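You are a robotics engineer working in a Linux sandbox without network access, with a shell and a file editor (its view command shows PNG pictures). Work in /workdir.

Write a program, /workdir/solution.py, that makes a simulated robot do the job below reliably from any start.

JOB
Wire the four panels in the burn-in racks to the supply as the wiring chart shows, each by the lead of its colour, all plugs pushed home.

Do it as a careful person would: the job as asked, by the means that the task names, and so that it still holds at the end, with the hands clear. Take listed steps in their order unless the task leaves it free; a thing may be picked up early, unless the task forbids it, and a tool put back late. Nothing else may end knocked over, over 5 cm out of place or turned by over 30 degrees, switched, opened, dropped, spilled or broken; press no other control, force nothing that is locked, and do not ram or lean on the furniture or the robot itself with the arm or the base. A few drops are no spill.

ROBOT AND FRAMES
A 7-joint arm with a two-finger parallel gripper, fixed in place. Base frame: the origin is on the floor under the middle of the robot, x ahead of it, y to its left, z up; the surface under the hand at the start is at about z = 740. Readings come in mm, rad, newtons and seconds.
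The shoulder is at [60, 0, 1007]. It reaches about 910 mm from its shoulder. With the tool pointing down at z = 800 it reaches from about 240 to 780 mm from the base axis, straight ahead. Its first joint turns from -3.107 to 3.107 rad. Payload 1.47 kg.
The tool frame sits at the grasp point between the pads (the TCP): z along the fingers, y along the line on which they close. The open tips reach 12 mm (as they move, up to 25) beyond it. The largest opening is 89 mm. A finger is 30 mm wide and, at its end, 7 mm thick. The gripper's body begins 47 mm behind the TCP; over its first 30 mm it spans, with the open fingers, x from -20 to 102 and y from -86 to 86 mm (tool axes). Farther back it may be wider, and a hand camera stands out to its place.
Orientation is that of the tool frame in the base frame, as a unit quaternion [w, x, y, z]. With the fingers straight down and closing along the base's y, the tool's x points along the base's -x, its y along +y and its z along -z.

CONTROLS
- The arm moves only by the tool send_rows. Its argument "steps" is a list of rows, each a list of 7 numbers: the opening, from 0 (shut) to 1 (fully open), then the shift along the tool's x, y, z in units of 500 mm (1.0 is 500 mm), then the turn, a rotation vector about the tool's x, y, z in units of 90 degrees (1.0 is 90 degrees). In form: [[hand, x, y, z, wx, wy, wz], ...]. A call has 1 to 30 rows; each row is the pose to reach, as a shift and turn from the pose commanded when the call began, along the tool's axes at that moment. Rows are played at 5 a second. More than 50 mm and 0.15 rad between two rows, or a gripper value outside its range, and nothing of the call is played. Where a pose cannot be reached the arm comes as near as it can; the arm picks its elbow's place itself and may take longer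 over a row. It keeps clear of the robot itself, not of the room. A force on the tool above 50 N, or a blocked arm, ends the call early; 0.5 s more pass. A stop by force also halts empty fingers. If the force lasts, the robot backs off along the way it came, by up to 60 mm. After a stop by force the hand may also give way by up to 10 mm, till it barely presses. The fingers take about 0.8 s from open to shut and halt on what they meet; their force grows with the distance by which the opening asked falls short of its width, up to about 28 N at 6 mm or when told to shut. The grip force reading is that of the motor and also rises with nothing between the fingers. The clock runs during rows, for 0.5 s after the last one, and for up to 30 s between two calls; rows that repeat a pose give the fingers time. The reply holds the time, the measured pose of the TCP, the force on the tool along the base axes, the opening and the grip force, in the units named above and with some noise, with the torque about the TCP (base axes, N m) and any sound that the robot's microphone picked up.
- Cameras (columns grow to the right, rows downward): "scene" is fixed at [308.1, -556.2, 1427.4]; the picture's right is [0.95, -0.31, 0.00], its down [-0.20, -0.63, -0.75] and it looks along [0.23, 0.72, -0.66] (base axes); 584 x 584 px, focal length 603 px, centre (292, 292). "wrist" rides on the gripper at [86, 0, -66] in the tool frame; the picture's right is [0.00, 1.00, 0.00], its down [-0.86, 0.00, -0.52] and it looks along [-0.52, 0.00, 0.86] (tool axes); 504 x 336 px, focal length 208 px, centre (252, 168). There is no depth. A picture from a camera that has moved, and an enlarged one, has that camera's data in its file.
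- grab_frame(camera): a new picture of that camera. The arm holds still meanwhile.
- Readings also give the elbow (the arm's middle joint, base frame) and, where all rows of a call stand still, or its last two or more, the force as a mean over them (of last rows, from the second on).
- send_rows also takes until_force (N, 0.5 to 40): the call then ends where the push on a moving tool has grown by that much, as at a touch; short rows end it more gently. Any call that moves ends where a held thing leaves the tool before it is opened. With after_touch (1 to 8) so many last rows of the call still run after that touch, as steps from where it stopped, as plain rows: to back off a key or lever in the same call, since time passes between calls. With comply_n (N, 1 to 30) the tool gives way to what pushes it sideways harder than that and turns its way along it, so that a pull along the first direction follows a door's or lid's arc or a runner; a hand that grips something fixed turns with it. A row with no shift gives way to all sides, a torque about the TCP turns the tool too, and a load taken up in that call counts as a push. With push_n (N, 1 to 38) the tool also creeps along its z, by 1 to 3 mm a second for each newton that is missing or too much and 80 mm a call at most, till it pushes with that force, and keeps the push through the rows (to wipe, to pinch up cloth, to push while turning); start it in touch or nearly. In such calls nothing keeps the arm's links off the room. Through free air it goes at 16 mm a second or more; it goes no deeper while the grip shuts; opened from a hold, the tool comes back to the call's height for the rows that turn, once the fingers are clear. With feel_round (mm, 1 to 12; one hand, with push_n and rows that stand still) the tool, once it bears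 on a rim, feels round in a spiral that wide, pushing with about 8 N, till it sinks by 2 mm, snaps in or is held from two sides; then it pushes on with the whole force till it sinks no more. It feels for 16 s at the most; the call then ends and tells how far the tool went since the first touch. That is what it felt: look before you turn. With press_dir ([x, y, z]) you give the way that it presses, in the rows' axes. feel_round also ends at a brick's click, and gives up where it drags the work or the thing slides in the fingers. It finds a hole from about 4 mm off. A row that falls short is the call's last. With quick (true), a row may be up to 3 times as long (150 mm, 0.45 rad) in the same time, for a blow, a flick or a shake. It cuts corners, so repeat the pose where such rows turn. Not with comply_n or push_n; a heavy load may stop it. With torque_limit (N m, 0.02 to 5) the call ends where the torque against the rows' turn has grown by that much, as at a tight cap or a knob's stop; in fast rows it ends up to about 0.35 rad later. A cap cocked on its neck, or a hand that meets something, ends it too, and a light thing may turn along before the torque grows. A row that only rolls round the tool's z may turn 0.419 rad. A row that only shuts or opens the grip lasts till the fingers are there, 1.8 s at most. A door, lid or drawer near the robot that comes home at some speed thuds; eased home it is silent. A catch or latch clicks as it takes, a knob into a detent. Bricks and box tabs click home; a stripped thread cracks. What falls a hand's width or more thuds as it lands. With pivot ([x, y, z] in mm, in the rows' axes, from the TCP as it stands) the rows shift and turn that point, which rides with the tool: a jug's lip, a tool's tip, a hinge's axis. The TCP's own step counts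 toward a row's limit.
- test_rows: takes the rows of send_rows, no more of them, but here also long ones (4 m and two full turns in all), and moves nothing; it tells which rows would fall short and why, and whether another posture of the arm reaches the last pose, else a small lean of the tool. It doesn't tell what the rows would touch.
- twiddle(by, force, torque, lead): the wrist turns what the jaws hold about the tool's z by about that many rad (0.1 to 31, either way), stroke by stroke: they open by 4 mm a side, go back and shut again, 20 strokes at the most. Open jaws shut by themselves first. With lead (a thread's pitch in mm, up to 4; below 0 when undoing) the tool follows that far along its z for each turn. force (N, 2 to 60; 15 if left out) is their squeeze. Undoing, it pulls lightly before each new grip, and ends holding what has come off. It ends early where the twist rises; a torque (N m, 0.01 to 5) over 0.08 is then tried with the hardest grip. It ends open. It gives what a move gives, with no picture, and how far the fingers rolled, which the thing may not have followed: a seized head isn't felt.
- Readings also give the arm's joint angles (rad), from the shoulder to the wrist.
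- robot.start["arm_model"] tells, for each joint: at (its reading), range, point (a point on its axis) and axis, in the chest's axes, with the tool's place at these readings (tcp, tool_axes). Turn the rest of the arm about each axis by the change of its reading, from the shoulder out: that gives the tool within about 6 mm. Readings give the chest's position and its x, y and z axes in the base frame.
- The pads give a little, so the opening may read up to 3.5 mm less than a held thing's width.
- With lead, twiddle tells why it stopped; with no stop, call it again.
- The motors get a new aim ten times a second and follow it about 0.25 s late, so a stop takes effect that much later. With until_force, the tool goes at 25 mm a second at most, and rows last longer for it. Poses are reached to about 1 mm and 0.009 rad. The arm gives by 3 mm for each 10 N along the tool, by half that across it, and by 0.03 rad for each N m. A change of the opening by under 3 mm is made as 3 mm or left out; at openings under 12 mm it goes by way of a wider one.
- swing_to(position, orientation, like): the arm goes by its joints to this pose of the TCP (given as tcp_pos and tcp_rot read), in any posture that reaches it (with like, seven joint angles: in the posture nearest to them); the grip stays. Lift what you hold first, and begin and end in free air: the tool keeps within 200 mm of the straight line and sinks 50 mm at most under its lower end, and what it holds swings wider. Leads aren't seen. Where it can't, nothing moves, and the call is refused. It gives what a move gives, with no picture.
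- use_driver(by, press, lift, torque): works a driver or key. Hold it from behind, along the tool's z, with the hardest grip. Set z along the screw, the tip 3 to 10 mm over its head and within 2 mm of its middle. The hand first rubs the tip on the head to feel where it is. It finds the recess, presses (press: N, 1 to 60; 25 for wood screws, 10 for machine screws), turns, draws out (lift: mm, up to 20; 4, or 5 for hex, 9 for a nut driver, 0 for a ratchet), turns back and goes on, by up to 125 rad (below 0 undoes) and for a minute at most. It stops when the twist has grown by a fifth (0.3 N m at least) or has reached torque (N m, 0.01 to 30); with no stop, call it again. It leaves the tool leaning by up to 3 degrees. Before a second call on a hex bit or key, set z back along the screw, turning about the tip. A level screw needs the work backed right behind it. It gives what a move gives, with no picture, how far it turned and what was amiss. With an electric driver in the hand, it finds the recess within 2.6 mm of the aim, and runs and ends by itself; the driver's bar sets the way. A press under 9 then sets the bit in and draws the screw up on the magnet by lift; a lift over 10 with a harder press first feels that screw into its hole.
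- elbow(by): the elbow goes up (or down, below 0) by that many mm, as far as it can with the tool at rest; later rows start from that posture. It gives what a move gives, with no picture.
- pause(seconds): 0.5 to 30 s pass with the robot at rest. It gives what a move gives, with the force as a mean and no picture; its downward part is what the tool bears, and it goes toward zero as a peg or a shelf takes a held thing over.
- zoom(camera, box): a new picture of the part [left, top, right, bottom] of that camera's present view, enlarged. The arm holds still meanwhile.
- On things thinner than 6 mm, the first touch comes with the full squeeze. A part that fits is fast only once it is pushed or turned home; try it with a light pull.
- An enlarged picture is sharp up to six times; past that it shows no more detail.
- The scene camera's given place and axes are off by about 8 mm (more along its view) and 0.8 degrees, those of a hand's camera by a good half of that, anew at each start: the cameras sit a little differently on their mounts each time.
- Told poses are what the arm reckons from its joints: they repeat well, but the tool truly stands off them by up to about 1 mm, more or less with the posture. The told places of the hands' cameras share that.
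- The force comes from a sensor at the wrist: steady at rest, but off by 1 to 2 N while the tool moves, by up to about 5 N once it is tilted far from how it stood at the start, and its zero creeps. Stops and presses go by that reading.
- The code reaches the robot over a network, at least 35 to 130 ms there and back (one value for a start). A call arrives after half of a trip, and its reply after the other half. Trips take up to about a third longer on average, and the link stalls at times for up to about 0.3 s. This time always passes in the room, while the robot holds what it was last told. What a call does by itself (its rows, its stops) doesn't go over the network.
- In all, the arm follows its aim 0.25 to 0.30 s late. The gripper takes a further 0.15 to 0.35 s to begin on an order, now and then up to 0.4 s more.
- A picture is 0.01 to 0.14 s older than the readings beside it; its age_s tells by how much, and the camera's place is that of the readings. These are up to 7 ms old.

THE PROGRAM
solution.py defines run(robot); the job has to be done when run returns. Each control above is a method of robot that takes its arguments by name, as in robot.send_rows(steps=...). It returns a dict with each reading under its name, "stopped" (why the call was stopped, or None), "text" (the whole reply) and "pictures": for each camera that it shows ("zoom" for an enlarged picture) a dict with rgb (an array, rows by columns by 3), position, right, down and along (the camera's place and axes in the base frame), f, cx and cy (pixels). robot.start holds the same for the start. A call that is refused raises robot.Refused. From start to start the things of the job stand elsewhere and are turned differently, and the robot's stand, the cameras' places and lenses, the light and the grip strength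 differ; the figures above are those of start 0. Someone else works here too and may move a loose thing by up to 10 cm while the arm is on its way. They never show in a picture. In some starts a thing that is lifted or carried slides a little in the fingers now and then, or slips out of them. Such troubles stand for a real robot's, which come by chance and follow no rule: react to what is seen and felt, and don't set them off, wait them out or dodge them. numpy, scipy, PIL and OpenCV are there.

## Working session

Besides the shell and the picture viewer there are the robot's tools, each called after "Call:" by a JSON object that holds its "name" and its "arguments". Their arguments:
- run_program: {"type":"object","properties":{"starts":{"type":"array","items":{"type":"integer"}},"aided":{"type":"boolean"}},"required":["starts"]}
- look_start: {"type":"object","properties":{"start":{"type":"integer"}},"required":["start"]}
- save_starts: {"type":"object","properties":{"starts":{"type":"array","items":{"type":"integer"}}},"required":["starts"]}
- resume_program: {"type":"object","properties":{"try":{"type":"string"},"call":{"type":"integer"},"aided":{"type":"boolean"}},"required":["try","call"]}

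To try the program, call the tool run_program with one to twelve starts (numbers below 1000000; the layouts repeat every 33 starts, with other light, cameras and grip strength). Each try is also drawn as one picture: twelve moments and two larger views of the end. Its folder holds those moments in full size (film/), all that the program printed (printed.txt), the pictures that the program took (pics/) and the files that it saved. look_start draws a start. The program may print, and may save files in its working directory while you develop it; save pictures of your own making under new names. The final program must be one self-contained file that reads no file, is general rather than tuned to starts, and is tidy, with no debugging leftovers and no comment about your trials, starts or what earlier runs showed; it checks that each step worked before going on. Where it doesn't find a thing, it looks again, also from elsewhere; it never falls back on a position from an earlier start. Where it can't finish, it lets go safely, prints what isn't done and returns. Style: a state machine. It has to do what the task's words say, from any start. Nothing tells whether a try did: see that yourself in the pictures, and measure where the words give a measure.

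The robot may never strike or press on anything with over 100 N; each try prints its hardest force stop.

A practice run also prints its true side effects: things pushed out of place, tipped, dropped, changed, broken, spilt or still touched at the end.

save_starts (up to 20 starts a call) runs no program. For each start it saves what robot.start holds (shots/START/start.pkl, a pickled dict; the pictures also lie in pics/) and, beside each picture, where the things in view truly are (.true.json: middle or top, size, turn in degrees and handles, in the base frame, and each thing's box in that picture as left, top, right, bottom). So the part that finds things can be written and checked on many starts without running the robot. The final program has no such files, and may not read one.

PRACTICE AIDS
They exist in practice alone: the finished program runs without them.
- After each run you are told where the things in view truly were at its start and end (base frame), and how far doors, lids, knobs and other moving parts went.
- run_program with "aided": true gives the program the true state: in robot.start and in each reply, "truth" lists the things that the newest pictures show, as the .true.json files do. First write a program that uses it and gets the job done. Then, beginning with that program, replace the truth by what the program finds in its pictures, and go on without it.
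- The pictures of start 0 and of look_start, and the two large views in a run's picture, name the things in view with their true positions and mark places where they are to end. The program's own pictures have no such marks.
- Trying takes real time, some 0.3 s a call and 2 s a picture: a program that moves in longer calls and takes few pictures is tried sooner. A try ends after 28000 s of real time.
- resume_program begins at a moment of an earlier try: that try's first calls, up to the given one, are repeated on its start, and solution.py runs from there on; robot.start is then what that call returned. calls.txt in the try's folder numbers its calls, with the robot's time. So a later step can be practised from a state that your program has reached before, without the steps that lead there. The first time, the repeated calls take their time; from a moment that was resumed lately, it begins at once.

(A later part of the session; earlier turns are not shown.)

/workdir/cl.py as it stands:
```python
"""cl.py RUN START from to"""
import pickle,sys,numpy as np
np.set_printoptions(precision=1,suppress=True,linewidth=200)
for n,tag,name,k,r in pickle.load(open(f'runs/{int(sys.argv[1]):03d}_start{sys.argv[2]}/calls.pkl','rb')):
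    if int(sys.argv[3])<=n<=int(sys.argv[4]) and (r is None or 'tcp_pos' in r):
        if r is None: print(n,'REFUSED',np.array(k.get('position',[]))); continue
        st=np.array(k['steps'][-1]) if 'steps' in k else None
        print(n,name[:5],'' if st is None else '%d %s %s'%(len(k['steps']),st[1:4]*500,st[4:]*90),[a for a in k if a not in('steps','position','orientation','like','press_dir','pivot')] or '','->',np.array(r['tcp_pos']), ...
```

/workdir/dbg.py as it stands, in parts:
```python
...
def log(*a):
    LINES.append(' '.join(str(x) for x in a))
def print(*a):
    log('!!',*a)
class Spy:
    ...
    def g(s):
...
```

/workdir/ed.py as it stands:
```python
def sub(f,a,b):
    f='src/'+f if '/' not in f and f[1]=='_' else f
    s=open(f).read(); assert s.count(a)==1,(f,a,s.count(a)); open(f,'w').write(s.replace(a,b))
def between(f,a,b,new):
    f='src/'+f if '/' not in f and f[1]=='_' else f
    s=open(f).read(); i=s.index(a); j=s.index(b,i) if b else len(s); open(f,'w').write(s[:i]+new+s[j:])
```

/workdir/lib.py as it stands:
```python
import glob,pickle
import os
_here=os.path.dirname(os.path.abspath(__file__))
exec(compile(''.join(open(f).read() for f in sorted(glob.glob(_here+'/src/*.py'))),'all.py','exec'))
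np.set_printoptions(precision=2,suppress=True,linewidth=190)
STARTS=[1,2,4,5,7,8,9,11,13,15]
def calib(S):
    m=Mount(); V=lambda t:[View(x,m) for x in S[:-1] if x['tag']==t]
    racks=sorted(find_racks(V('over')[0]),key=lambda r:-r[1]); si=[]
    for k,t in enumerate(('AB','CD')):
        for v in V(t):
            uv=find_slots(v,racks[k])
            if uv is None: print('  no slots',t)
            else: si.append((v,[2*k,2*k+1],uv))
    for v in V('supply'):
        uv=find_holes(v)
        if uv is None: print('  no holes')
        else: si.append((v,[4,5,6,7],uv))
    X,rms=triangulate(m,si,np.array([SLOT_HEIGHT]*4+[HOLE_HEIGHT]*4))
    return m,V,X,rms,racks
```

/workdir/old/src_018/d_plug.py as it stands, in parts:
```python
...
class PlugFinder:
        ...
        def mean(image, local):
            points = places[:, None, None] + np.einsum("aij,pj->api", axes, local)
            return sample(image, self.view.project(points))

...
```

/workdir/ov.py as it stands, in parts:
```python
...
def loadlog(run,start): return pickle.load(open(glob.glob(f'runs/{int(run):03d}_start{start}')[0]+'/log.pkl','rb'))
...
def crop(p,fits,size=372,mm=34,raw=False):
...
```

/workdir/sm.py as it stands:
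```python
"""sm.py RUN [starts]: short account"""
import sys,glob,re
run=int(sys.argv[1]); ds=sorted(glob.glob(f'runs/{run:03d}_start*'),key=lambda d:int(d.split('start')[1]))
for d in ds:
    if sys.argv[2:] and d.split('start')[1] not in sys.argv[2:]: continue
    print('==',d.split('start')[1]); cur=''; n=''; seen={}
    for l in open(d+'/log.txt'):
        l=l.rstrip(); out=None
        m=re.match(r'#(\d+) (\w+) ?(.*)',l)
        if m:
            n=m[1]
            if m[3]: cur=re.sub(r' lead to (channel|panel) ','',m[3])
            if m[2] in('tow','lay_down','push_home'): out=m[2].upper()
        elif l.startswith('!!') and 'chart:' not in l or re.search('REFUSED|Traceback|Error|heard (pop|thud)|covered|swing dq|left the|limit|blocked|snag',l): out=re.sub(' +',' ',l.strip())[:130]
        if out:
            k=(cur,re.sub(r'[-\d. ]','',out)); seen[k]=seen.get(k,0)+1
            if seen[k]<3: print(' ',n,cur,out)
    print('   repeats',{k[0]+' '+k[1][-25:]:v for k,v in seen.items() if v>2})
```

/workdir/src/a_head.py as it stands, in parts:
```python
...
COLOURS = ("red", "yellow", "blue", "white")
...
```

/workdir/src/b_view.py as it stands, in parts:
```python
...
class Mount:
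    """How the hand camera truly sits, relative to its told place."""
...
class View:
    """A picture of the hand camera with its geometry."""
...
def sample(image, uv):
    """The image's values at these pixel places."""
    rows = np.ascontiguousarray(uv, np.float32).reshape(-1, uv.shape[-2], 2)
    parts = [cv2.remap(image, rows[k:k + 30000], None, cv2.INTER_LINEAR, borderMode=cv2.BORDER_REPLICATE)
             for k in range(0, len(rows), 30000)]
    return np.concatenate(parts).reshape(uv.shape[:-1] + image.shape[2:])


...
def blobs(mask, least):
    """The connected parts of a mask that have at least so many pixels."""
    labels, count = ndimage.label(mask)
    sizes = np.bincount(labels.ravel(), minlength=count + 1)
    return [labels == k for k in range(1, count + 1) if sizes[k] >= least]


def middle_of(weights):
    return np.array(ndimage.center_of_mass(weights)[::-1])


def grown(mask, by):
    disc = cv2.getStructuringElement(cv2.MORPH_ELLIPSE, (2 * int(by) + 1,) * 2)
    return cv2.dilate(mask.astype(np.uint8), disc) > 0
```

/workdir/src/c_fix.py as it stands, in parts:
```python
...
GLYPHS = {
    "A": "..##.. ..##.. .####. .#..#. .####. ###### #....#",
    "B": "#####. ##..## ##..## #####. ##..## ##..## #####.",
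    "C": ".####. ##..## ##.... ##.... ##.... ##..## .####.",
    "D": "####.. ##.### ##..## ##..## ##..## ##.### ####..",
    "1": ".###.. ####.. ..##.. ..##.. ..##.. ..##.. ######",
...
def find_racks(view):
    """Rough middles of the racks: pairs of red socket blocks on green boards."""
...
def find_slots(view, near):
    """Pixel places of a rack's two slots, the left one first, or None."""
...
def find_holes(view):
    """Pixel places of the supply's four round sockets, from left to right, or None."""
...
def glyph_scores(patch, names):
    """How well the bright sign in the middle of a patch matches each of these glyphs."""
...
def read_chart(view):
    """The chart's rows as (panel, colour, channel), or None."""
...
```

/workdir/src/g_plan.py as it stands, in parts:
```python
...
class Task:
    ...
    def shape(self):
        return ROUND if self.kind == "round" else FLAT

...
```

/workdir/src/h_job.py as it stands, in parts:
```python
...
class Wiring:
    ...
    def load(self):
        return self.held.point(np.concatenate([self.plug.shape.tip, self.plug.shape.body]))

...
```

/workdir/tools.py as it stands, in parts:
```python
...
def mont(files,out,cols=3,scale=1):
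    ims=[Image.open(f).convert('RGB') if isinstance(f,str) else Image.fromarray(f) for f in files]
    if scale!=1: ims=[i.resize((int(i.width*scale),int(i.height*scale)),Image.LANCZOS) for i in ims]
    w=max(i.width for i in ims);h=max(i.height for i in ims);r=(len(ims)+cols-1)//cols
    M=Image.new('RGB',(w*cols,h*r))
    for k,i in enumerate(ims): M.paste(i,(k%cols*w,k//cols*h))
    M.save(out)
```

Call:
{"name": "run_program", "arguments": {"starts": [0,2,4,8,9,11], "aided": true}}

```text
start 0: the program ran to its end; ended at 882 s after 652 calls; force stops 0; side effects: none; picture: runs/028_start0/film.png
truly, at the start (base frame, mm): red test lead middle [572.0, 33.0, 742.0]; flat red plug middle [533.0, -225.0, 746.0], turned -122.0 degrees; round red plug middle [609.0, 292.0, 746.0], turned -7.0 degrees; yellow test lead middle [483.0, 270.0, 742.0]; flat yellow plug middle [524.0, 527.0, 746.0], turned -150.0 degrees; round yellow plug middle [442.0, 11.0, 746.0], turned -7.0 degrees; blue test lead middle [481.0, 99.0, 742.0]; flat blue plug middle [430.0, -157.0, 746.0], turned -135.0 degrees; round blue plug middle [532.0, 356.0, 746.0], turned -10.0 degrees; white test lead middle [595.0, 208.0, 743.0]; flat white plug middle [567.0, 464.0, 746.0], turned 15.0 degrees; round white plug middle [677.0, -38.0, 746.0], turned -160.0 degrees
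truly, at the end (base frame, mm): red test lead middle [598.0, 22.0, 779.0]; flat red plug middle [685.0, -125.0, 790.0], turned -92.0 degrees; round red plug middle [642.0, 58.0, 780.0], turned -90.0 degrees; yellow test lead middle [602.0, 302.0, 787.0]; flat yellow plug middle [685.0, 485.0, 789.0], turned 90.0 degrees; round yellow plug middle [642.0, 106.0, 780.0], turned 89.0 degrees; blue test lead middle [596.0, -29.0, 777.0]; flat blue plug middle [685.0, -207.0, 789.0], turned 88.0 degrees; round blue plug middle [642.0, 154.0, 781.0], turned 90.0 degrees; white test lead middle [577.0, 301.0, 778.0]; flat white plug middle [685.0, 403.0, 791.0], turned 88.0 degrees; round white plug middle [642.0, 202.0, 780.0], turned -91.0 degrees; wiring chart middle [882.0, 126.0, 908.0], turned -87.0 degrees
done 8 fails [0, 2, 0, 0, 2, 1, 2, 0] calls 652 clock 882.0 cpu 30

start 2: the program ran to its end; ended at 907 s after 700 calls; force stops 0; side effects: none; picture: runs/028_start2/film.png
truly, at the start (base frame, mm): red test lead middle [439.0, 38.0, 742.0]; flat red plug middle [447.0, -223.0, 746.0], turned -104.0 degrees; round red plug middle [430.0, 300.0, 746.0], turned 4.0 degrees; yellow test lead middle [474.0, 180.0, 742.0]; flat yellow plug middle [462.0, 439.0, 746.0], turned -102.0 degrees; round yellow plug middle [497.0, -79.0, 746.0], turned 5.0 degrees; blue test lead middle [538.0, 97.0, 743.0]; flat blue plug middle [518.0, -155.0, 746.0], turned -82.0 degrees; round blue plug middle [542.0, 344.0, 746.0], turned 12.0 degrees; white test lead middle [554.0, 182.0, 742.0]; flat white plug middle [550.0, 443.0, 746.0], turned -103.0 degrees; round white plug middle [559.0, -80.0, 746.0], turned 3.0 degrees; terminal block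 middle [513.0, -568.0, 764.0], turned -90.0 degrees
truly, at the end (base frame, mm): red test lead middle [632.0, -35.0, 776.0]; flat red plug middle [686.0, -175.0, 789.0], turned 91.0 degrees; round red plug middle [642.0, 8.0, 781.0], turned 90.0 degrees; yellow test lead middle [606.0, 253.0, 782.0]; flat yellow plug middle [685.0, 435.0, 789.0], turned 91.0 degrees; round yellow plug middle [642.0, 56.0, 780.0], turned 89.0 degrees; blue test lead middle [596.0, -79.0, 777.0]; flat blue plug middle [685.0, -256.0, 790.0], turned 90.0 degrees; round blue plug middle [642.0, 104.0, 780.0], turned 90.0 degrees; white test lead middle [620.0, 194.0, 783.0]; flat white plug middle [686.0, 353.0, 789.0], turned 91.0 degrees; round white plug middle [517.0, 78.0, 751.0], turned -154.0 degrees
done 7 fails [0, 1, 0, 1, 0, 0, 13, 0] calls 700 clock 906.7 cpu 31

start 4: the program ran to its end; ended at 889 s after 700 calls; force stops 0; side effects: none; picture: runs/028_start4/film.png
truly, at the start (base frame, mm): red test lead middle [494.0, -10.0, 743.0]; flat red plug middle [543.0, -266.0, 746.0], turned 102.0 degrees; round red plug middle [454.0, 247.0, 746.0], turned 0.0 degrees; yellow test lead middle [479.0, 66.0, 742.0]; flat yellow plug middle [494.0, 326.0, 746.0], turned -115.0 degrees; round yellow plug middle [471.0, -195.0, 746.0], turned -1.0 degrees; blue test lead middle [520.0, 163.0, 744.0]; flat blue plug middle [550.0, -95.0, 747.0], turned 12.0 degrees; round blue plug middle [517.0, 425.0, 746.0], turned -179.0 degrees; white test lead middle [575.0, 216.0, 742.0]; flat white plug middle [565.0, 476.0, 746.0], turned -116.0 degrees; round white plug middle [585.0, -46.0, 746.0], turned 4.0 degrees
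truly, at the end (base frame, mm): red test lead middle [565.0, 162.0, 763.0]; flat red plug middle [579.0, -18.0, 746.0], turned 110.0 degrees; round red plug middle [595.0, 131.0, 746.0], turned -54.0 degrees; yellow test lead middle [602.0, 302.0, 783.0]; flat yellow plug middle [686.0, 485.0, 789.0], turned 91.0 degrees; round yellow plug middle [642.0, 106.0, 780.0], turned 89.0 degrees; blue test lead middle [604.0, 151.0, 785.0]; flat blue plug middle [623.0, 291.0, 749.0], turned 152.0 degrees; round blue plug middle [641.0, 155.0, 780.0], turned -92.0 degrees; white test lead middle [591.0, 255.0, 801.0]; flat white plug middle [684.0, 403.0, 790.0], turned -91.0 degrees; round white plug middle [641.0, 201.0, 780.0], turned 103.0 degrees; wiring chart middle [896.0, 131.0, 908.0], turned -90.0 degrees
done 5 fails [0, 2, 0, 1, 1, 4, 0, 0] calls 700 clock 889.0 cpu 34

start 8: the program ran to its end; ended at 945 s after 701 calls; force stops 0; side effects: none; picture: runs/028_start8/film.png
truly, at the start (base frame, mm): red test lead middle [461.0, 91.0, 742.0]; flat red plug middle [478.0, -169.0, 746.0], turned -102.0 degrees; round red plug middle [443.0, 353.0, 746.0], turned 6.0 degrees; yellow test lead middle [555.0, 288.0, 743.0]; flat yellow plug middle [497.0, 541.0, 746.0], turned -76.0 degrees; round yellow plug middle [614.0, 33.0, 746.0], turned 13.0 degrees; blue test lead middle [563.0, 44.0, 743.0]; flat blue plug middle [542.0, -216.0, 746.0], turned -116.0 degrees; round blue plug middle [585.0, 305.0, 746.0], turned -1.0 degrees; white test lead middle [559.0, 172.0, 743.0]; flat white plug middle [565.0, 431.0, 746.0], turned -122.0 degrees; round white plug middle [563.0, -89.0, 746.0], turned -14.0 degrees; wiring chart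 middle [885.0, 120.0, 908.0], turned -91.0 degrees
truly, at the end (base frame, mm): red test lead middle [574.0, 46.0, 775.0]; round red plug middle [470.0, 279.0, 746.0], turned -155.0 degrees; yellow test lead middle [618.0, 295.0, 772.0]; flat yellow plug middle [685.0, 485.0, 789.0], turned 91.0 degrees; round yellow plug middle [619.0, 44.0, 746.0], turned 10.0 degrees; blue test lead middle [621.0, -14.0, 777.0]; round blue plug middle [602.0, 239.0, 746.0], turned 179.0 degrees; white test lead middle [674.0, 267.0, 768.0]; flat white plug middle [686.0, 403.0, 789.0], turned 90.0 degrees; round white plug middle [594.0, 39.0, 746.0], turned -14.0 degrees; wiring chart middle [885.0, 120.0, 908.0], turned -91.0 degrees
done 4 fails [0, 2, 0, 0, 12, 1, 1, 1] calls 700 clock 944.8 cpu 39

start 9: the program ran to its end; ended at 822 s after 610 calls; force stops 0; side effects: none; picture: runs/028_start9/film.png
truly, at the start (base frame, mm): red test lead middle [520.0, -35.0, 744.0]; flat red plug middle [455.0, -284.0, 746.0], turned -144.0 degrees; round red plug middle [593.0, 216.0, 746.0], turned -46.0 degrees; yellow test lead middle [485.0, 209.0, 742.0]; flat yellow plug middle [526.0, 466.0, 746.0], turned -150.0 degrees; round yellow plug middle [444.0, -50.0, 746.0], turned -8.0 degrees; blue test lead middle [512.0, 27.0, 742.0]; flat blue plug middle [518.0, -232.0, 746.0], turned -81.0 degrees; round blue plug middle [508.0, 288.0, 746.0], turned 3.0 degrees; white test lead middle [581.0, 166.0, 742.0]; flat white plug middle [567.0, 426.0, 746.0], turned 85.0 degrees; round white plug middle [597.0, -96.0, 746.0], turned 5.0 degrees
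truly, at the end (base frame, mm): red test lead middle [563.0, -104.0, 779.0]; flat red plug middle [685.0, -175.0, 789.0], turned 90.0 degrees; round red plug middle [642.0, 8.0, 780.0], turned 90.0 degrees; yellow test lead middle [609.0, 251.0, 779.0]; round yellow plug middle [642.0, 56.0, 780.0], turned 90.0 degrees; blue test lead middle [596.0, -78.0, 790.0]; flat blue plug middle [685.0, -256.0, 789.0], turned 89.0 degrees; round blue plug middle [642.0, 104.0, 780.0], turned 90.0 degrees; white test lead middle [618.0, 208.0, 777.0]; round white plug middle [642.0, 152.0, 779.0], turned -86.0 degrees; wiring chart middle [891.0, 75.0, 908.0], turned -90.0 degrees
done 8 fails [0, 4, 0, 0, 0, 0, 0, 1] calls 608 clock 821.7 cpu 30

start 11: the program ran to its end; ended at 833 s after 702 calls; force stops 0; side effects: none; picture: runs/028_start11/film.png
truly, at the start (base frame, mm): red test lead middle [418.0, 145.0, 742.0]; flat red plug middle [376.0, -113.0, 746.0], turned -116.0 degrees; round red plug middle [460.0, 403.0, 746.0], turned -7.0 degrees; yellow test lead middle [461.0, 219.0, 742.0]; flat yellow plug middle [487.0, 479.0, 746.0], turned -148.0 degrees; round yellow plug middle [435.0, -42.0, 746.0], turned -4.0 degrees; blue test lead middle [504.0, 91.0, 742.0]; flat blue plug middle [490.0, -169.0, 746.0], turned -129.0 degrees; round blue plug middle [519.0, 353.0, 746.0], turned -2.0 degrees; white test lead middle [587.0, 225.0, 742.0]; flat white plug middle [531.0, 479.0, 746.0], turned -106.0 degrees; round white plug middle [644.0, -32.0, 746.0], turned 14.0 degrees
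truly, at the end (base frame, mm): red test lead middle [590.0, -22.0, 785.0]; flat red plug middle [685.0, -125.0, 789.0], turned -89.0 degrees; round red plug middle [642.0, 58.0, 780.0], turned 90.0 degrees; yellow test lead middle [609.0, 301.0, 782.0]; flat yellow plug middle [686.0, 485.0, 789.0], turned 91.0 degrees; round yellow plug middle [642.0, 106.0, 780.0], turned 90.0 degrees; blue test lead middle [598.0, -32.0, 780.0]; flat blue plug middle [685.0, -206.0, 789.0], turned 90.0 degrees; round blue plug middle [642.0, 154.0, 780.0], turned 91.0 degrees; white test lead middle [610.0, 251.0, 773.0]; flat white plug middle [685.0, 403.0, 789.0], turned 91.0 degrees; round white plug middle [638.0, 10.0, 746.0], turned 13.0 degrees; wiring chart middle [894.0, 130.0, 908.0], turned -90.0 degrees
done 7 fails [0, 0, 0, 4, 0, 0, 14, 0] calls 700 clock 833.3 cpu 39
```

```bash
cd /workdir; python sm.py 28
```

```text
== 0
  0  !! survey: the chart or some sockets could not be made out
  129 whiteB TOW
  183 whiteB TOW
  347 yellow3 !! locate: what lies there does not look like a plug
  367 blue2 covered
  374 blue2 TOW
  374 blue2 !! tow: the fingers missed the lead
  392 white1 !! locate: what lies there does not look like a plug
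  462 yellow3 TOW
  568 white1 TOW
  626 white1 #639 swing dq [-0.3 -0. 0.3 0. 0. 0. -0. ] [-0.1 0. -0.4 2.6 -1.3 -0.6 1.1]
  626 white1 #640 swing dq [-0.7 0. 0.7 0. 0. -0. -0. ] [ 0.3 -0. -0.7 2.5 -2.1 -0.4 1.8]
   repeats {}
== 2
  110 whiteB LAY_DOWN
  238 redC LAY_DOWN
  409 white1 LAY_DOWN
  418 white1 !! locate: what lies there does not look like a plug
  503 white1 TOW
  503 white1 !! tow: no free piece of the lead is in sight
  521 white1 TOW
  521 white1 !! tow: no free piece of the lead is in sight
  537 white1 !! grasp: the plug has moved
  557 white1 !! grasp: the plug has moved
  692 white1 !! CAP
   repeats {'white1 TOW': 4, 'white1 eepieceoftheleadisinsight': 4, 'white1 !!grasp:theplughasmoved': 7}
== 4
  112 whiteB LAY_DOWN
  112 whiteB !! lay_down: the hand does not get to its goal
  118 whiteB LAY_DOWN
  277 yellow3 covered
  287 yellow3 TOW
  383 blue2 TOW
  383 blue2 !! tow: no free piece of the lead is in sight
  450 blue2 LAY_DOWN
  450 blue2 #453 heard thud the held thing left the tool; the commanded pose is now the measured one [0.2, -3.4, -0.5]
  450 blue2 !! lay_down: a move ended early: the held thing left the tool; the commanded pose is now the measured one
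  500 blue2 TOW
  500 blue2 !! tow: the lead does not come freely
  567 blue2 #568 heard pop [-0.8, -3.6, -8.5]
  567 blue2 #569 heard pop [0.2, -0.1, -0.2]
  567 blue2 #590 swing dq [ 0.4 0. -0.4 -0. 0. 0. 0. ] [-0.7 0. 0. 2.4 1.5 0.9 -2.2]
  567 blue2 !! inspect: the red lead to panel C has come out
  567 blue2 !! inspect: the red lead to channel 4 has come out
  660 redC LAY_DOWN
  660 redC #662 heard pop [0.4, -0.5, 0.1]
  668 redC !! inspect: the blue lead to panel D has come out
  700 blueD !! CAP
   repeats {}
== 8
  95 whiteB TOW
  95 whiteB !! tow: something is under the fingers
  173 whiteB TOW
  218 whiteB #218 REFUSED swing_to it found no way there; nothing moved [469.4 339.2 958.5] [ 1.4 0.4 -0.6 2.2 2.7 0.2 -2.5] [ 0.8 -0.1 -0.1 2.
  293 yellow3 TOW
  293 yellow3 !! tow: something is under the fingers
  315 blue2 TOW
  315 blue2 !! tow: no free piece of the lead is in sight
  345 white1 TOW
  345 white1 !! tow: no free piece of the lead is in sight
  352 red4 !! locate: what lies there does not look like a plug
  368 yellow3 TOW
  368 yellow3 !! tow: something is under the fingers
  699 yellow3 !! CAP
   repeats {'yellow3 TOW': 13, 'yellow3 omethingisunderthefingers': 12}
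== 9
  95 whiteB TOW
  95 whiteB !! tow: no free piece of the lead is in sight
  161 whiteB TOW
  204 whiteB LAY_DOWN
  262 whiteB #262 REFUSED swing_to it found no way there; nothing moved [431.2 307. 902.7] [-0. 0.3 0.6 2.3 -2.7 0.1 2.5] [-0.2 -0. 0.6 2.4 -1.
  262 whiteB #263 REFUSED swing_to it found no way there; nothing moved [495.1 334.6 907.7] [ 0.1 -0. 0.4 2.4 -1.9 -0.1 1.7] [ 0.2 0.1 0.4 2.3 
  509 red4 TOW
  571 red4 #585 swing dq [-0.5 -0. 0.5 -0. -0. 0. 0. ] [ 0.4 0. -0.9 2.4 -2. -0.4 1.8]
   repeats {'whiteB TOW': 3}
== 11
  198 redC LAY_DOWN
  218 redC LAY_DOWN
  231 redC !! grasp: the plug has slid in the fingers
  260 redC TOW
  381 blue2 #387 swing dq [-0.7 -0. 0.8 0. -0. -0. 0. ] [ 1.5 0. -0.7 2.6 2.1 -0.9 -1.7]
  381 blue2 #387 REFUSED swing_to it found no way there; nothing moved [385.8 229.5 934.3] [ 0.8 0. 0.1 2.7 2.1 -0.9 -1.6] [ 2.9 1. -1.8 2.8 2
  381 blue2 #388 REFUSED swing_to it found no way there; nothing moved [386.4 188.7 816.3] [ 0.8 -0.2 0.3 2.9 1.2 -0.6 -0.5] [ 2.5 1. -1.4 2.8
  429 white1 TOW
  429 white1 !! tow: no free piece of the lead is in sight
  491 white1 TOW
  491 white1 !! tow: no free piece of the lead is in sight
  690 white1 !! CAP
   repeats {'redC LAY_DOWN': 3, 'white1 TOW': 14, 'white1 eepieceoftheleadisinsight': 14}
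```

```bash
cd /workdir && cat > pv.py <<'P'
"""pv.py RUN start:n[r] ... : pictures (r: raw) from several starts"""
from ov import *
ims=[]; cache={}
for a in sys.argv[2:]:
    s,n=a.split(':'); raw=n.endswith('r'); n=int(n.rstrip('r'))
    L=cache.setdefault(s,None) or loadlog(sys.argv[1],s); cache={s:L}
    p=min((p for p in L if p['n']>=n),key=lambda p:p['n'])
    im=crop(p,p.get('fits'),size=480 if raw else 320,raw=raw); cv2.putText(im,'s'+s,(im.shape[1]-40,im.shape[0]-8),0,0.5,(0,255,255)); ims.append(im)
mont(ims,'v/a.png',3 if any(a.endswith('r') for a in sys.argv[2:]) else 4)
P
python pv.py 28 11:430r 8:294r 8:346r 2:504r 2:545 9:96r 8:96r 4:384r 0:130r
```

```text
(no output)
```

View /workdir/v/a.png

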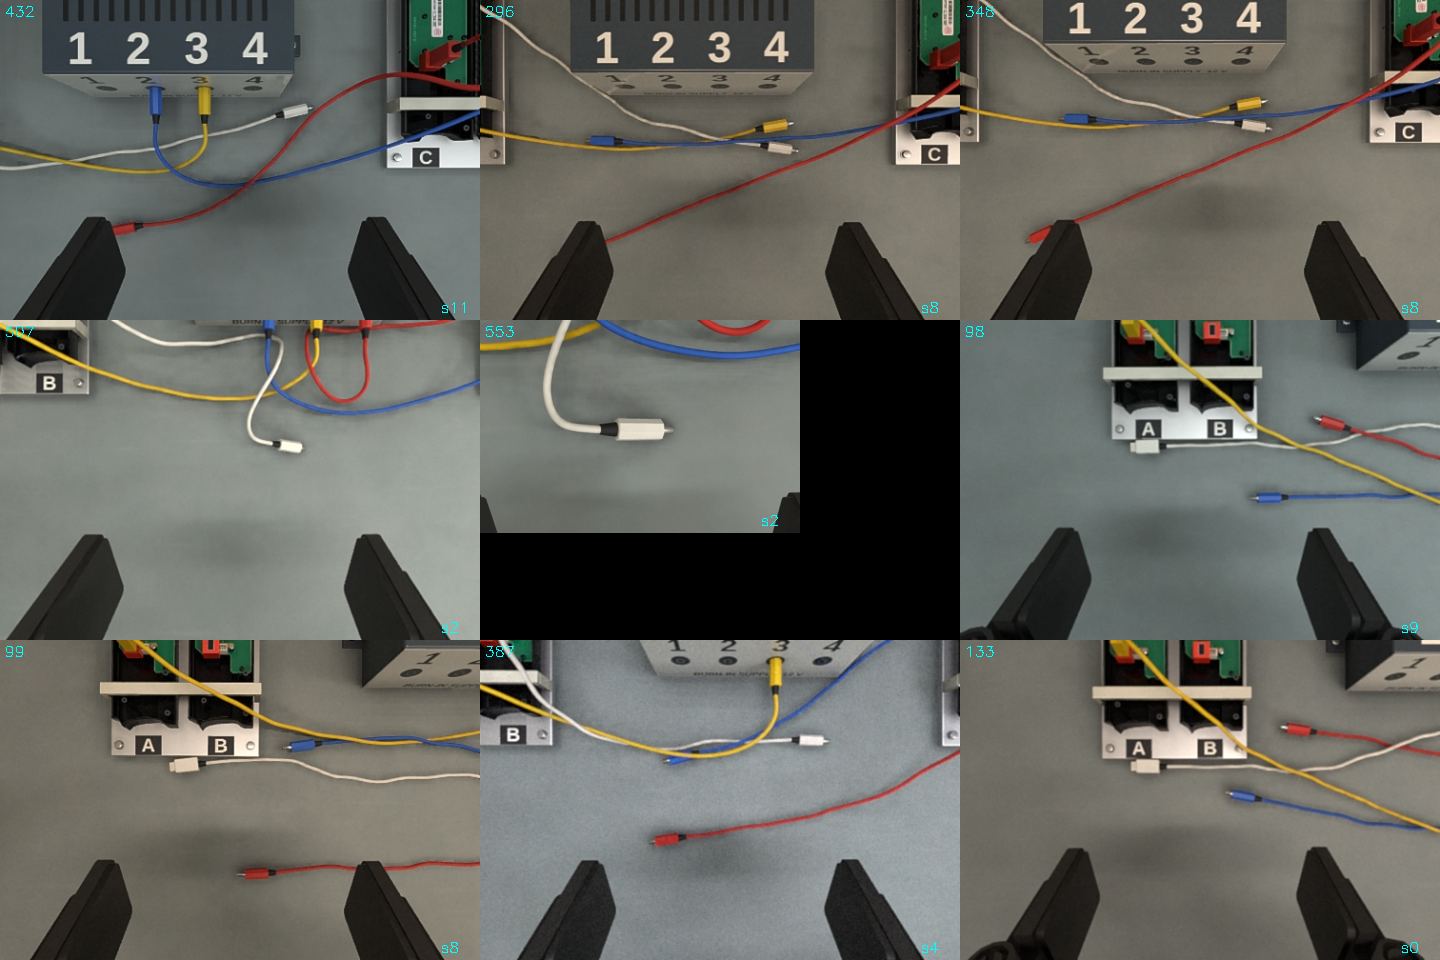

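```bash
cd /workdir && grep -A3 -E "^#(95|293|368) tow" runs/028_start8/log.txt | grep -v "^--"; python cl.py 28 8 104 109; python cl.py 28 8 304 308; echo; sed -n '/^#112 lay/,/^#12[0-9] loc/p' runs/028_start4/log.txt; python cl.py 28 4 113 119;  sed -n '/^#52[0-9] loc/,/^#55[0-9] grasp/p' runs/028_start2/log.txt | head -20; head -8 runs/028_start0/log.txt
```

```text
#95 tow white lead to panel B
   pinch [571.6 323.8 765.8] plug [564.8 431.8 746. ]
   to [440.  303.8 768. ] [515.  380.8 746. ]
!! tow: something is under the fingers
#293 tow yellow lead to channel 3
   pinch [595.  258.8 765.8] plug [618.3  45.1 746. ]
   to [440.  458.8 768. ] [525.  261.6 746. ]
!! tow: something is under the fingers
#368 tow yellow lead to channel 3
   pinch [593.8 258.6 765.8] plug [618.2  45.2 746. ]
   to [440.  438.6 768. ] [528.5 243.2 746. ]
!! tow: something is under the fingers
104 send_ 3 [0. 0. 0.] [0. 0. 0.]  -> [486.6 272.  958.9] [-0.1  0.2  0.1] 15.8  
105 swing   -> [534.3 284.1 951.1] [-0.2 -0.2  0.1] 15.8  
106 swing   -> [571.5 323.8 958.9] [0.2 0.  0. ] 15.8  
107 swing   -> [571.3 322.3 809.2] [ 0.6 -0.5  0. ] 15.8  
108 send_ 1 [ 1.5  0.2 -1.6] [-0.4  0.1 -0.2]  -> [571.5 325.  812.8] [ 0.   0.1 -0.6] 15.8  
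109 send_ 1 [-1.2  0.1  2. ] [ 0.6 -0.1  0.3]  -> [571.9 324.3 810.4] [-0.4  0.4  0.1] 15.8  
304 swing   -> [594.5 258.5 810.4] [-0.6  0.1  0.7] 15.5  
305 send_ 13 [ 0.  0. 39.] [0. 0. 0.] ['until_force'] -> [595.5 258.9 776.2] [ 0.4 -0.3  1.2] 15.5  stopped in row 13: the force on the tool chan
306 send_ 3 [0. 0. 0.] [0. 0. 0.]  -> [595.  259.  775.9] [ 0.1  0.  -0.1] 27.7  
307 send_ 3 [  0.   0. -30.] [0. 0. 0.] ['until_force'] -> [594.9 258.8 805.8] [-0.1  0.2  0. ] 27.7  
308 send_ 8 [-29.8 -52.1 -40. ] [0. 0. 0.] ['until_force'] -> [539.4 234.9 845.4] [ 0.1  0.2 -0.3] 27.7  

#112 lay_down 
   lay [500.  488.9 746. ] 103 3
!! lay_down: the hand does not get to its goal
#118 recover 
#118 lay_down 
   lay [500.  488.9 746. ] 103 3
#126 locate blue lead to panel D
113 swing   -> [564.1 478.2 910.8] [-0.2  0.3 -0.2] 14.7  
114 swing   -> [530.2 363.  912.3] [-0.1  0.5 -0.5] 14.7  
115 swing   -> [529.7 362.3 810.7] [-0.2  0.4  0. ] 14.7  
116 send_ 4 [40. -0. 33.] [0. 0. 0.]  -> [522.9 400.8 780.9] [ 0.3 -2.3  4.5] 14.7  
117 send_ 1 [ 1.  -2.4  3.1] [ 0.1  0.1 -0.2]  -> [521.7 401.8 780.6] [ 1.  -2.2  7.8] 14.7  
118 send_ 1 [-0.2 -1.4  2.8] [ 0.4 -0.  -0.2]  -> [520.8 401.9 780.2] [ 0.4 -3.  12.1] 14.7  
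119 swing   -> [520.6 402.4 885.7] [-0.4  0.5 -0.4] 14.7  
#0 survey 
!! survey: the chart or some sockets could not be made out
#34 recover 
#34 survey 
!! chart: A yellow 3, B white 1, C red 4, D blue 2
   mount [ 1.4  2.3 -7.8] [array([687.4, 485. , 775.8]), array([656.2, 105.9, 779.5])]
#68 search yellow lead to panel A
#84 locate yellow lead to panel A
```

```bash
cd /workdir && awk '/^#409 lay/{f=1} f{print}' runs/028_start2/log.txt | head -42; python pv.py 28 2:418 2:423 2:535 2:536 2:545 2:546 2:555 2:556
```

```text
#409 lay_down 
   lay [520.   72.6 746. ] -121 3
#418 locate white lead to channel 1
      fit#426 round 12.0 0.23 1.00 [-0.6 -0.1  1.7] [-0.   3.1  0.5]
!! locate: what lies there does not look like a plug
#426 recover 
#426 locate red lead to channel 4
#433 search red lead to channel 4
#438 locate red lead to channel 4
      fit#443 round 12.0 0.44 1.00 [-0.   0.   0.2] [-0.4  3.8 -0.2]
   at [471.2 121.9 746. ] yaw 170 ([470.0, 123.0, 747.0], -101.0) 12.0 tilt 0
#444 grasp 
      fit#452 round 12.0 0.39 1.00 [-0.3 -0.4 -0. ] [-0.   0.  -0.5]
      fit#457 round 12.0 0.44 1.00 [-3.9  0.4 -4.2] [-0.   2.8 -0.4]
   width 11.8
#457 carry 
      fit#462 round 12.0 0.46 0.99 [-0.7  0.2 -3.8] [0.  6.  0.6]
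#463 insert 
      press [-2.2  0.1  1. ] [ 0.2  0.  -0.2] ['snap']
#472 release 
#474 search white lead to channel 1
#503 tow white lead to channel 1
!! tow: no free piece of the lead is in sight
#511 recover 
#511 search white lead to channel 1
#514 locate white lead to channel 1
      fit#520 round 12.0 0.34 1.00 [-0.3  0.   0.5] [ 6.7  4.8 -0.8]
   at [518.4  77.2 746.5] yaw -94 ([517.0, 78.0, 751.0], -154.0) 12.0 tilt 0
#521 tow white lead to channel 1
!! tow: no free piece of the lead is in sight
#527 recover 
#527 search white lead to channel 1
#530 locate white lead to channel 1
      fit#536 round 12.0 0.32 1.00 [-0.2  0.1  1.2] [ 4.4  7.3 -0.7]
   at [518.7  77.  747.2] yaw -95 ([517.0, 78.0, 751.0], -154.0) 12.0 tilt 0
#537 grasp 
      fit#544 round 12.0 0.42 0.94 [-4.1  0.   0. ] [ 0.   0.  -0.4]
   width 23.9
!! grasp: the plug has moved
#544 recover 
#547 locate white lead to channel 1
      fit#556 round 12.0 0.36 1.00 [-0.4 -0.5  1.6] [-0.1  5.6  5.3]
```

View /workdir/v/a.png

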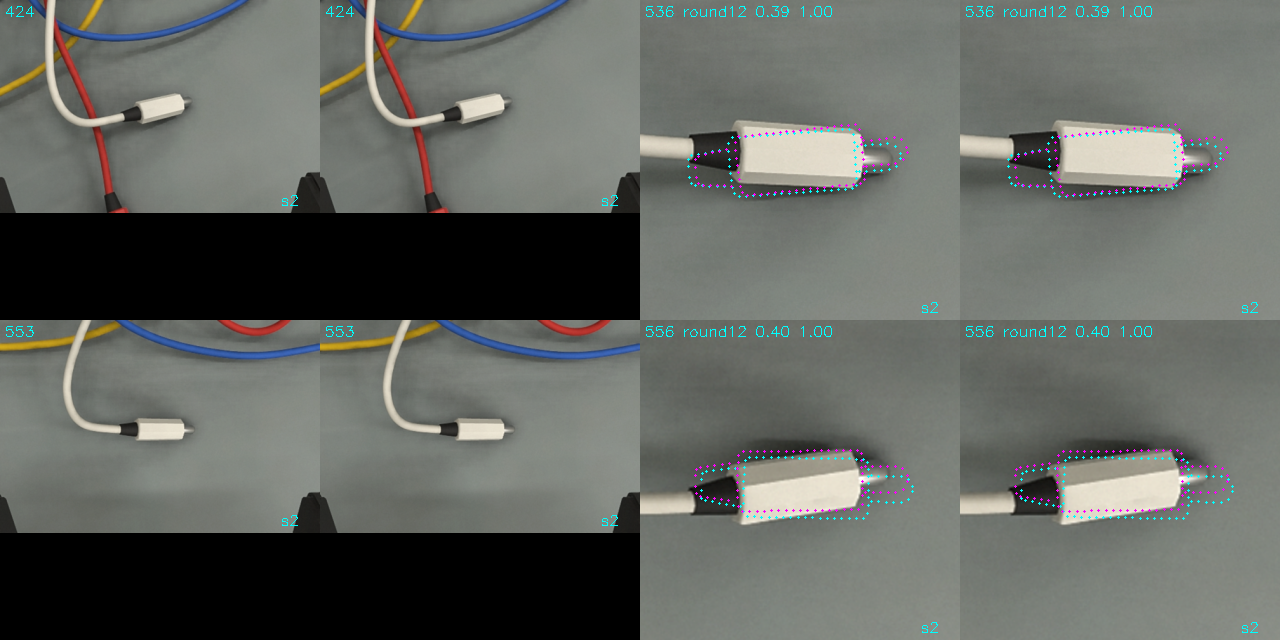

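```bash
cd /workdir && python - <<'P'
from ov import *
L=[p for p in loadlog(28,0) if p['tag']=='survey' and p['n']<=34]
V=[View(p,Mount()) for p in L]
racks=sorted(find_racks(V[0]),key=lambda r:-r[1]); print(racks, read_chart(V[1]))
for v,k in zip(V[2:],(None,0,0,None,1,1,None)): print(k,(find_holes(v) if k is None else find_slots(v,racks[k])) is not None,end='; ')
mont([crop(p,None,size=400,raw=True) for p in L[1:]],'v/a.png',4)
P
```

```text
[array([688.48, 449.86, 770.5 ]), array([ 688.38, -152.49,  770.5 ])] None
None True; 0 True; 0 True; None True; 1 True; 1 True; None True; 
```

View /workdir/v/a.png

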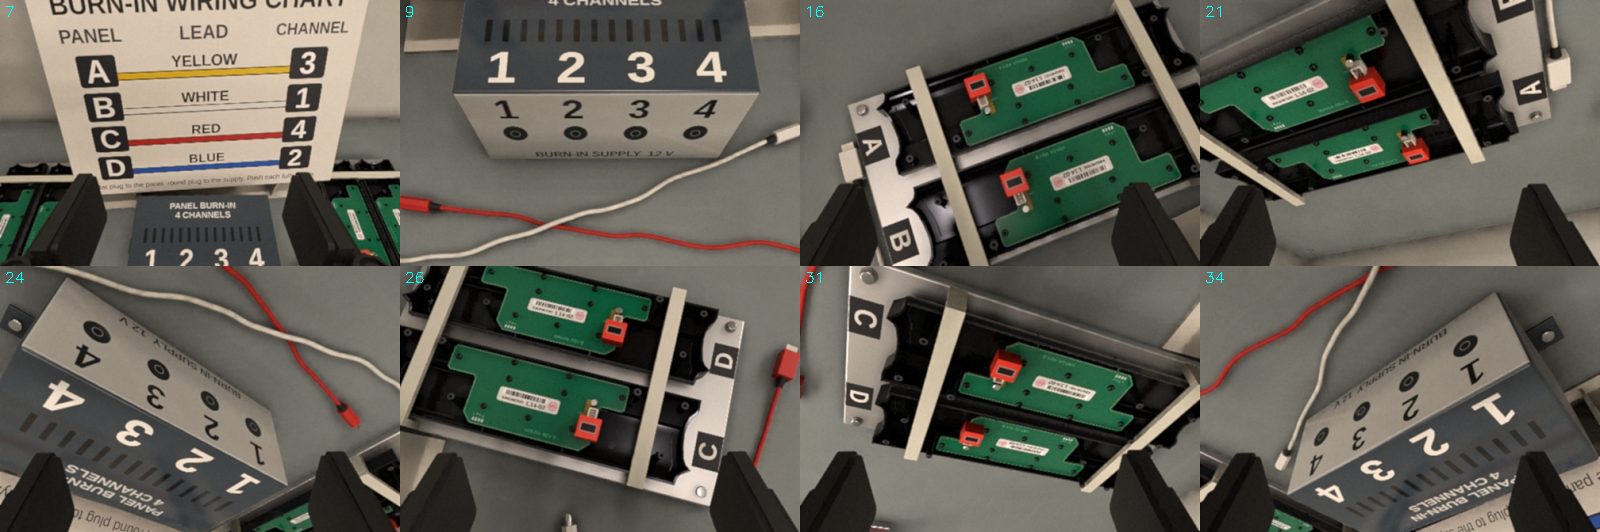

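```bash
cd /workdir && cat > t21.py <<'P'
from ov import *
import os
if not os.path.exists('charts.pkl') or sys.argv[1:]:
    C={}
    for d in sorted(glob.glob('runs/0[12]*_start*')+glob.glob('runs/0[3-9]*_start*')):
        try: L=[p for p in pickle.load(open(d+'/log.pkl','rb')) if p.get('tag')=='survey']
        except Exception: continue
        for k in range(1,len(L),9): C[d[5:],k]={a:L[k][a] for a in('rgb','position','right','down','along','f','cx','cy')}
    pickle.dump(C,open('charts.pkl','wb'))
C=pickle.load(open('charts.pkl','rb')); import collections
R={k:read_chart(View(p,Mount())) for k,p in C.items()}
print(collections.Counter(str(r) for r in R.values())); print([k for k,r in R.items() if r is None])
P
python t21.py 1; python - <<'P'
from ov import *
view=View(pickle.load(open('charts.pkl','rb'))['028_start0',1],Mount())
value = view.rgb.max(axis=2)
dark = value < 0.5 * np.percentile(value, 85)
solid = ndimage.binary_opening(ndimage.binary_fill_holes(dark), np.ones((19, 19)))
for blob in blobs(solid, 400):
    x, y, wide, high = cv2.boundingRect(blob.astype(np.uint8))
    surround = grown(blob, 6) & ~grown(blob, 3)
    patch = np.where(blob, value, np.percentile(value[blob], 20))[y:y + high, x:x + wide]
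    patch = cv2.resize(patch.astype(np.float32), (72, 72))
    print(x,y,wide,high,round(blob.sum()/wide/high,2),round(dark[surround].mean(),2),glyph_scores(patch, GLYPHS))
P
```

```text
Counter({"[('A', 'yellow', '3'), ('B', 'white', '1'), ('C', 'red', '4'), ('D', 'blue', '2')]": 48, 'None': 2})
[('022_start5', 1), ('028_start0', 1)]
367 60 43 38 0.96 0.0 [-0.06  0.34  0.11  0.1   0.05  0.41  0.78  0.17]
98 70 49 40 0.93 0.0 [ 0.48 -0.06  0.06 -0.1   0.17  0.01 -0.25  0.19]
362 107 40 34 0.97 0.0 [ 0.2  -0.26 -0.15 -0.35  0.66  0.29  0.1   0.31]
109 118 45 35 0.95 0.0 [-0.07  0.58  0.42  0.38 -0.07  0.08  0.47  0.16]
0 145 82 77 0.91 0.08 [0. 0. 0. 0. 0. 0. 0. 0.]
358 148 38 30 0.97 0.0 [ 0.32 -0.16 -0.2  -0.15 -0.29 -0.14  0.05  0.7 ]
119 160 41 32 0.95 0.0 [-0.15  0.44  0.82  0.43 -0.04  0.11  0.28  0.1 ]
354 185 35 27 0.97 0.0 [ 0.08  0.08  0.08 -0.13  0.24  0.69  0.42  0.12]
431 194 28 22 1.0 0.35 [0. 0. 0. 0. 0. 0. 0. 0.]
127 198 39 28 0.96 0.01 [-0.13  0.45  0.49  0.74 -0.29  0.06  0.33 -0.03]
0 221 504 115 0.85 0.08 [ 0.36 -0.32 -0.21 -0.38  0.44 -0.24 -0.19  0.15]
```

```bash
cd /workdir && python - <<'P'
from ed import *
sub('c_fix.py','''        x, y, wide, high = cv2.boundingRect(blob.astype(np.uint8))
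''','''        wide, high = cv2.boundingRect(blob.astype(np.uint8))[2:]
''')
sub('c_fix.py','''            patch = np.where(blob, value, np.percentile(value[blob], 20))[y:y + high, x:x + wide]
            patch = cv2.resize(patch.astype(np.float32), (72, 72))
            if glyph_scores(patch, GLYPHS).max() > 0.5:
''','''            slant = np.polyfit(*np.nonzero(blob), 1)[0]
            square = np.stack(np.meshgrid(*[np.linspace(-0.5, 0.5, 72)] * 2), axis=-1)
            patch = sample(np.where(blob, value, np.percentile(value[blob], 20)).astype(np.float32),
                           middle_of(blob) + square @ [[blob.sum() / high, 0], [slant * high, high]])
            if glyph_scores(patch, GLYPHS).max() > 0.45:
''')
P
python t21.py; python - <<'P'
from ov import *
import lib
S=[]; g=lib.assign
def assign(sc,names):
    if names!=COLOURS: s=np.sort(sc,axis=1); S.append((s[:,-1].min(),(s[:,-1]-s[:,-2]).min()))
    return g(sc,names)
lib.assign=assign
for p in pickle.load(open('charts.pkl','rb')).values(): lib.read_chart(View(p,Mount()))
print(np.percentile(S,[0,10,50],axis=0))
P
```

```text
Counter({"[('A', 'yellow', '3'), ('B', 'white', '1'), ('C', 'red', '4'), ('D', 'blue', '2')]": 46, 'None': 4})
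[('022_start4', 1), ('027_start4', 1), ('028_start2', 1), ('028_start4', 1)]
[[0.69 0.13]
 [0.77 0.17]
 [0.82 0.3 ]]
```

```bash
cd /workdir && python - <<'P'
from ov import *
C=pickle.load(open('charts.pkl','rb')); ims=[]
for key in (('028_start2', 1), ('028_start4', 1)):
  view=View(C[key],Mount()); ims.append(view.rgb.astype(np.uint8))
  value = view.rgb.max(axis=2)
  dark = value < 0.5 * np.percentile(value, 85)
  solid = ndimage.binary_opening(ndimage.binary_fill_holes(dark), np.ones((19, 19)))
  for blob in blobs(solid, 400):
    x, y, wide, high = cv2.boundingRect(blob.astype(np.uint8))
    surround = grown(blob, 6) & ~grown(blob, 3)
    slant = np.polyfit(*np.nonzero(blob), 1)[0]
    square = np.stack(np.meshgrid(*[np.linspace(-0.5, 0.5, 72)] * 2), axis=-1)
    patch = sample(np.where(blob, value, np.percentile(value[blob], 20)).astype(np.float32), middle_of(blob) + square @ [[blob.sum() / high, 0], [slant * high, high]])
    print(x,y,wide,high,round(blob.sum()/wide/high,2),round(dark[surround].mean(),2),glyph_scores(patch, GLYPHS).max().round(2))
  print()
mont(ims,'v/a.png',2)
P
```

```text
96 55 46 41 0.95 0.0 0.83
367 65 49 41 0.95 0.01 0.89
103 103 44 36 0.96 0.01 0.89
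359 114 46 37 0.94 0.0 0.73
0 140 80 81 0.92 0.1 0.0
110 146 41 32 0.97 0.02 0.88
353 158 42 32 0.97 0.0 0.75
116 184 38 29 0.97 0.02 0.85
347 197 39 28 0.99 0.01 0.78
437 203 23 19 1.0 0.3 0.27
0 228 349 108 0.91 0.06 0.0
366 228 138 108 0.86 0.1 0.48

361 56 45 39 0.95 0.0 0.93
99 57 46 39 0.95 0.0 0.76
355 103 42 34 0.97 0.0 0.91
108 104 42 35 0.97 0.0 0.8
1 140 83 80 0.77 0.16 0.0
351 144 39 31 0.96 0.0 0.85
116 146 39 31 0.98 0.0 0.85
346 182 37 27 0.98 0.0 0.8
123 183 37 28 0.98 0.0 0.82
368 226 136 110 0.87 0.09 0.49
0 229 131 107 0.93 0.16 0.26
152 248 197 88 0.89 0.15 0.62
```

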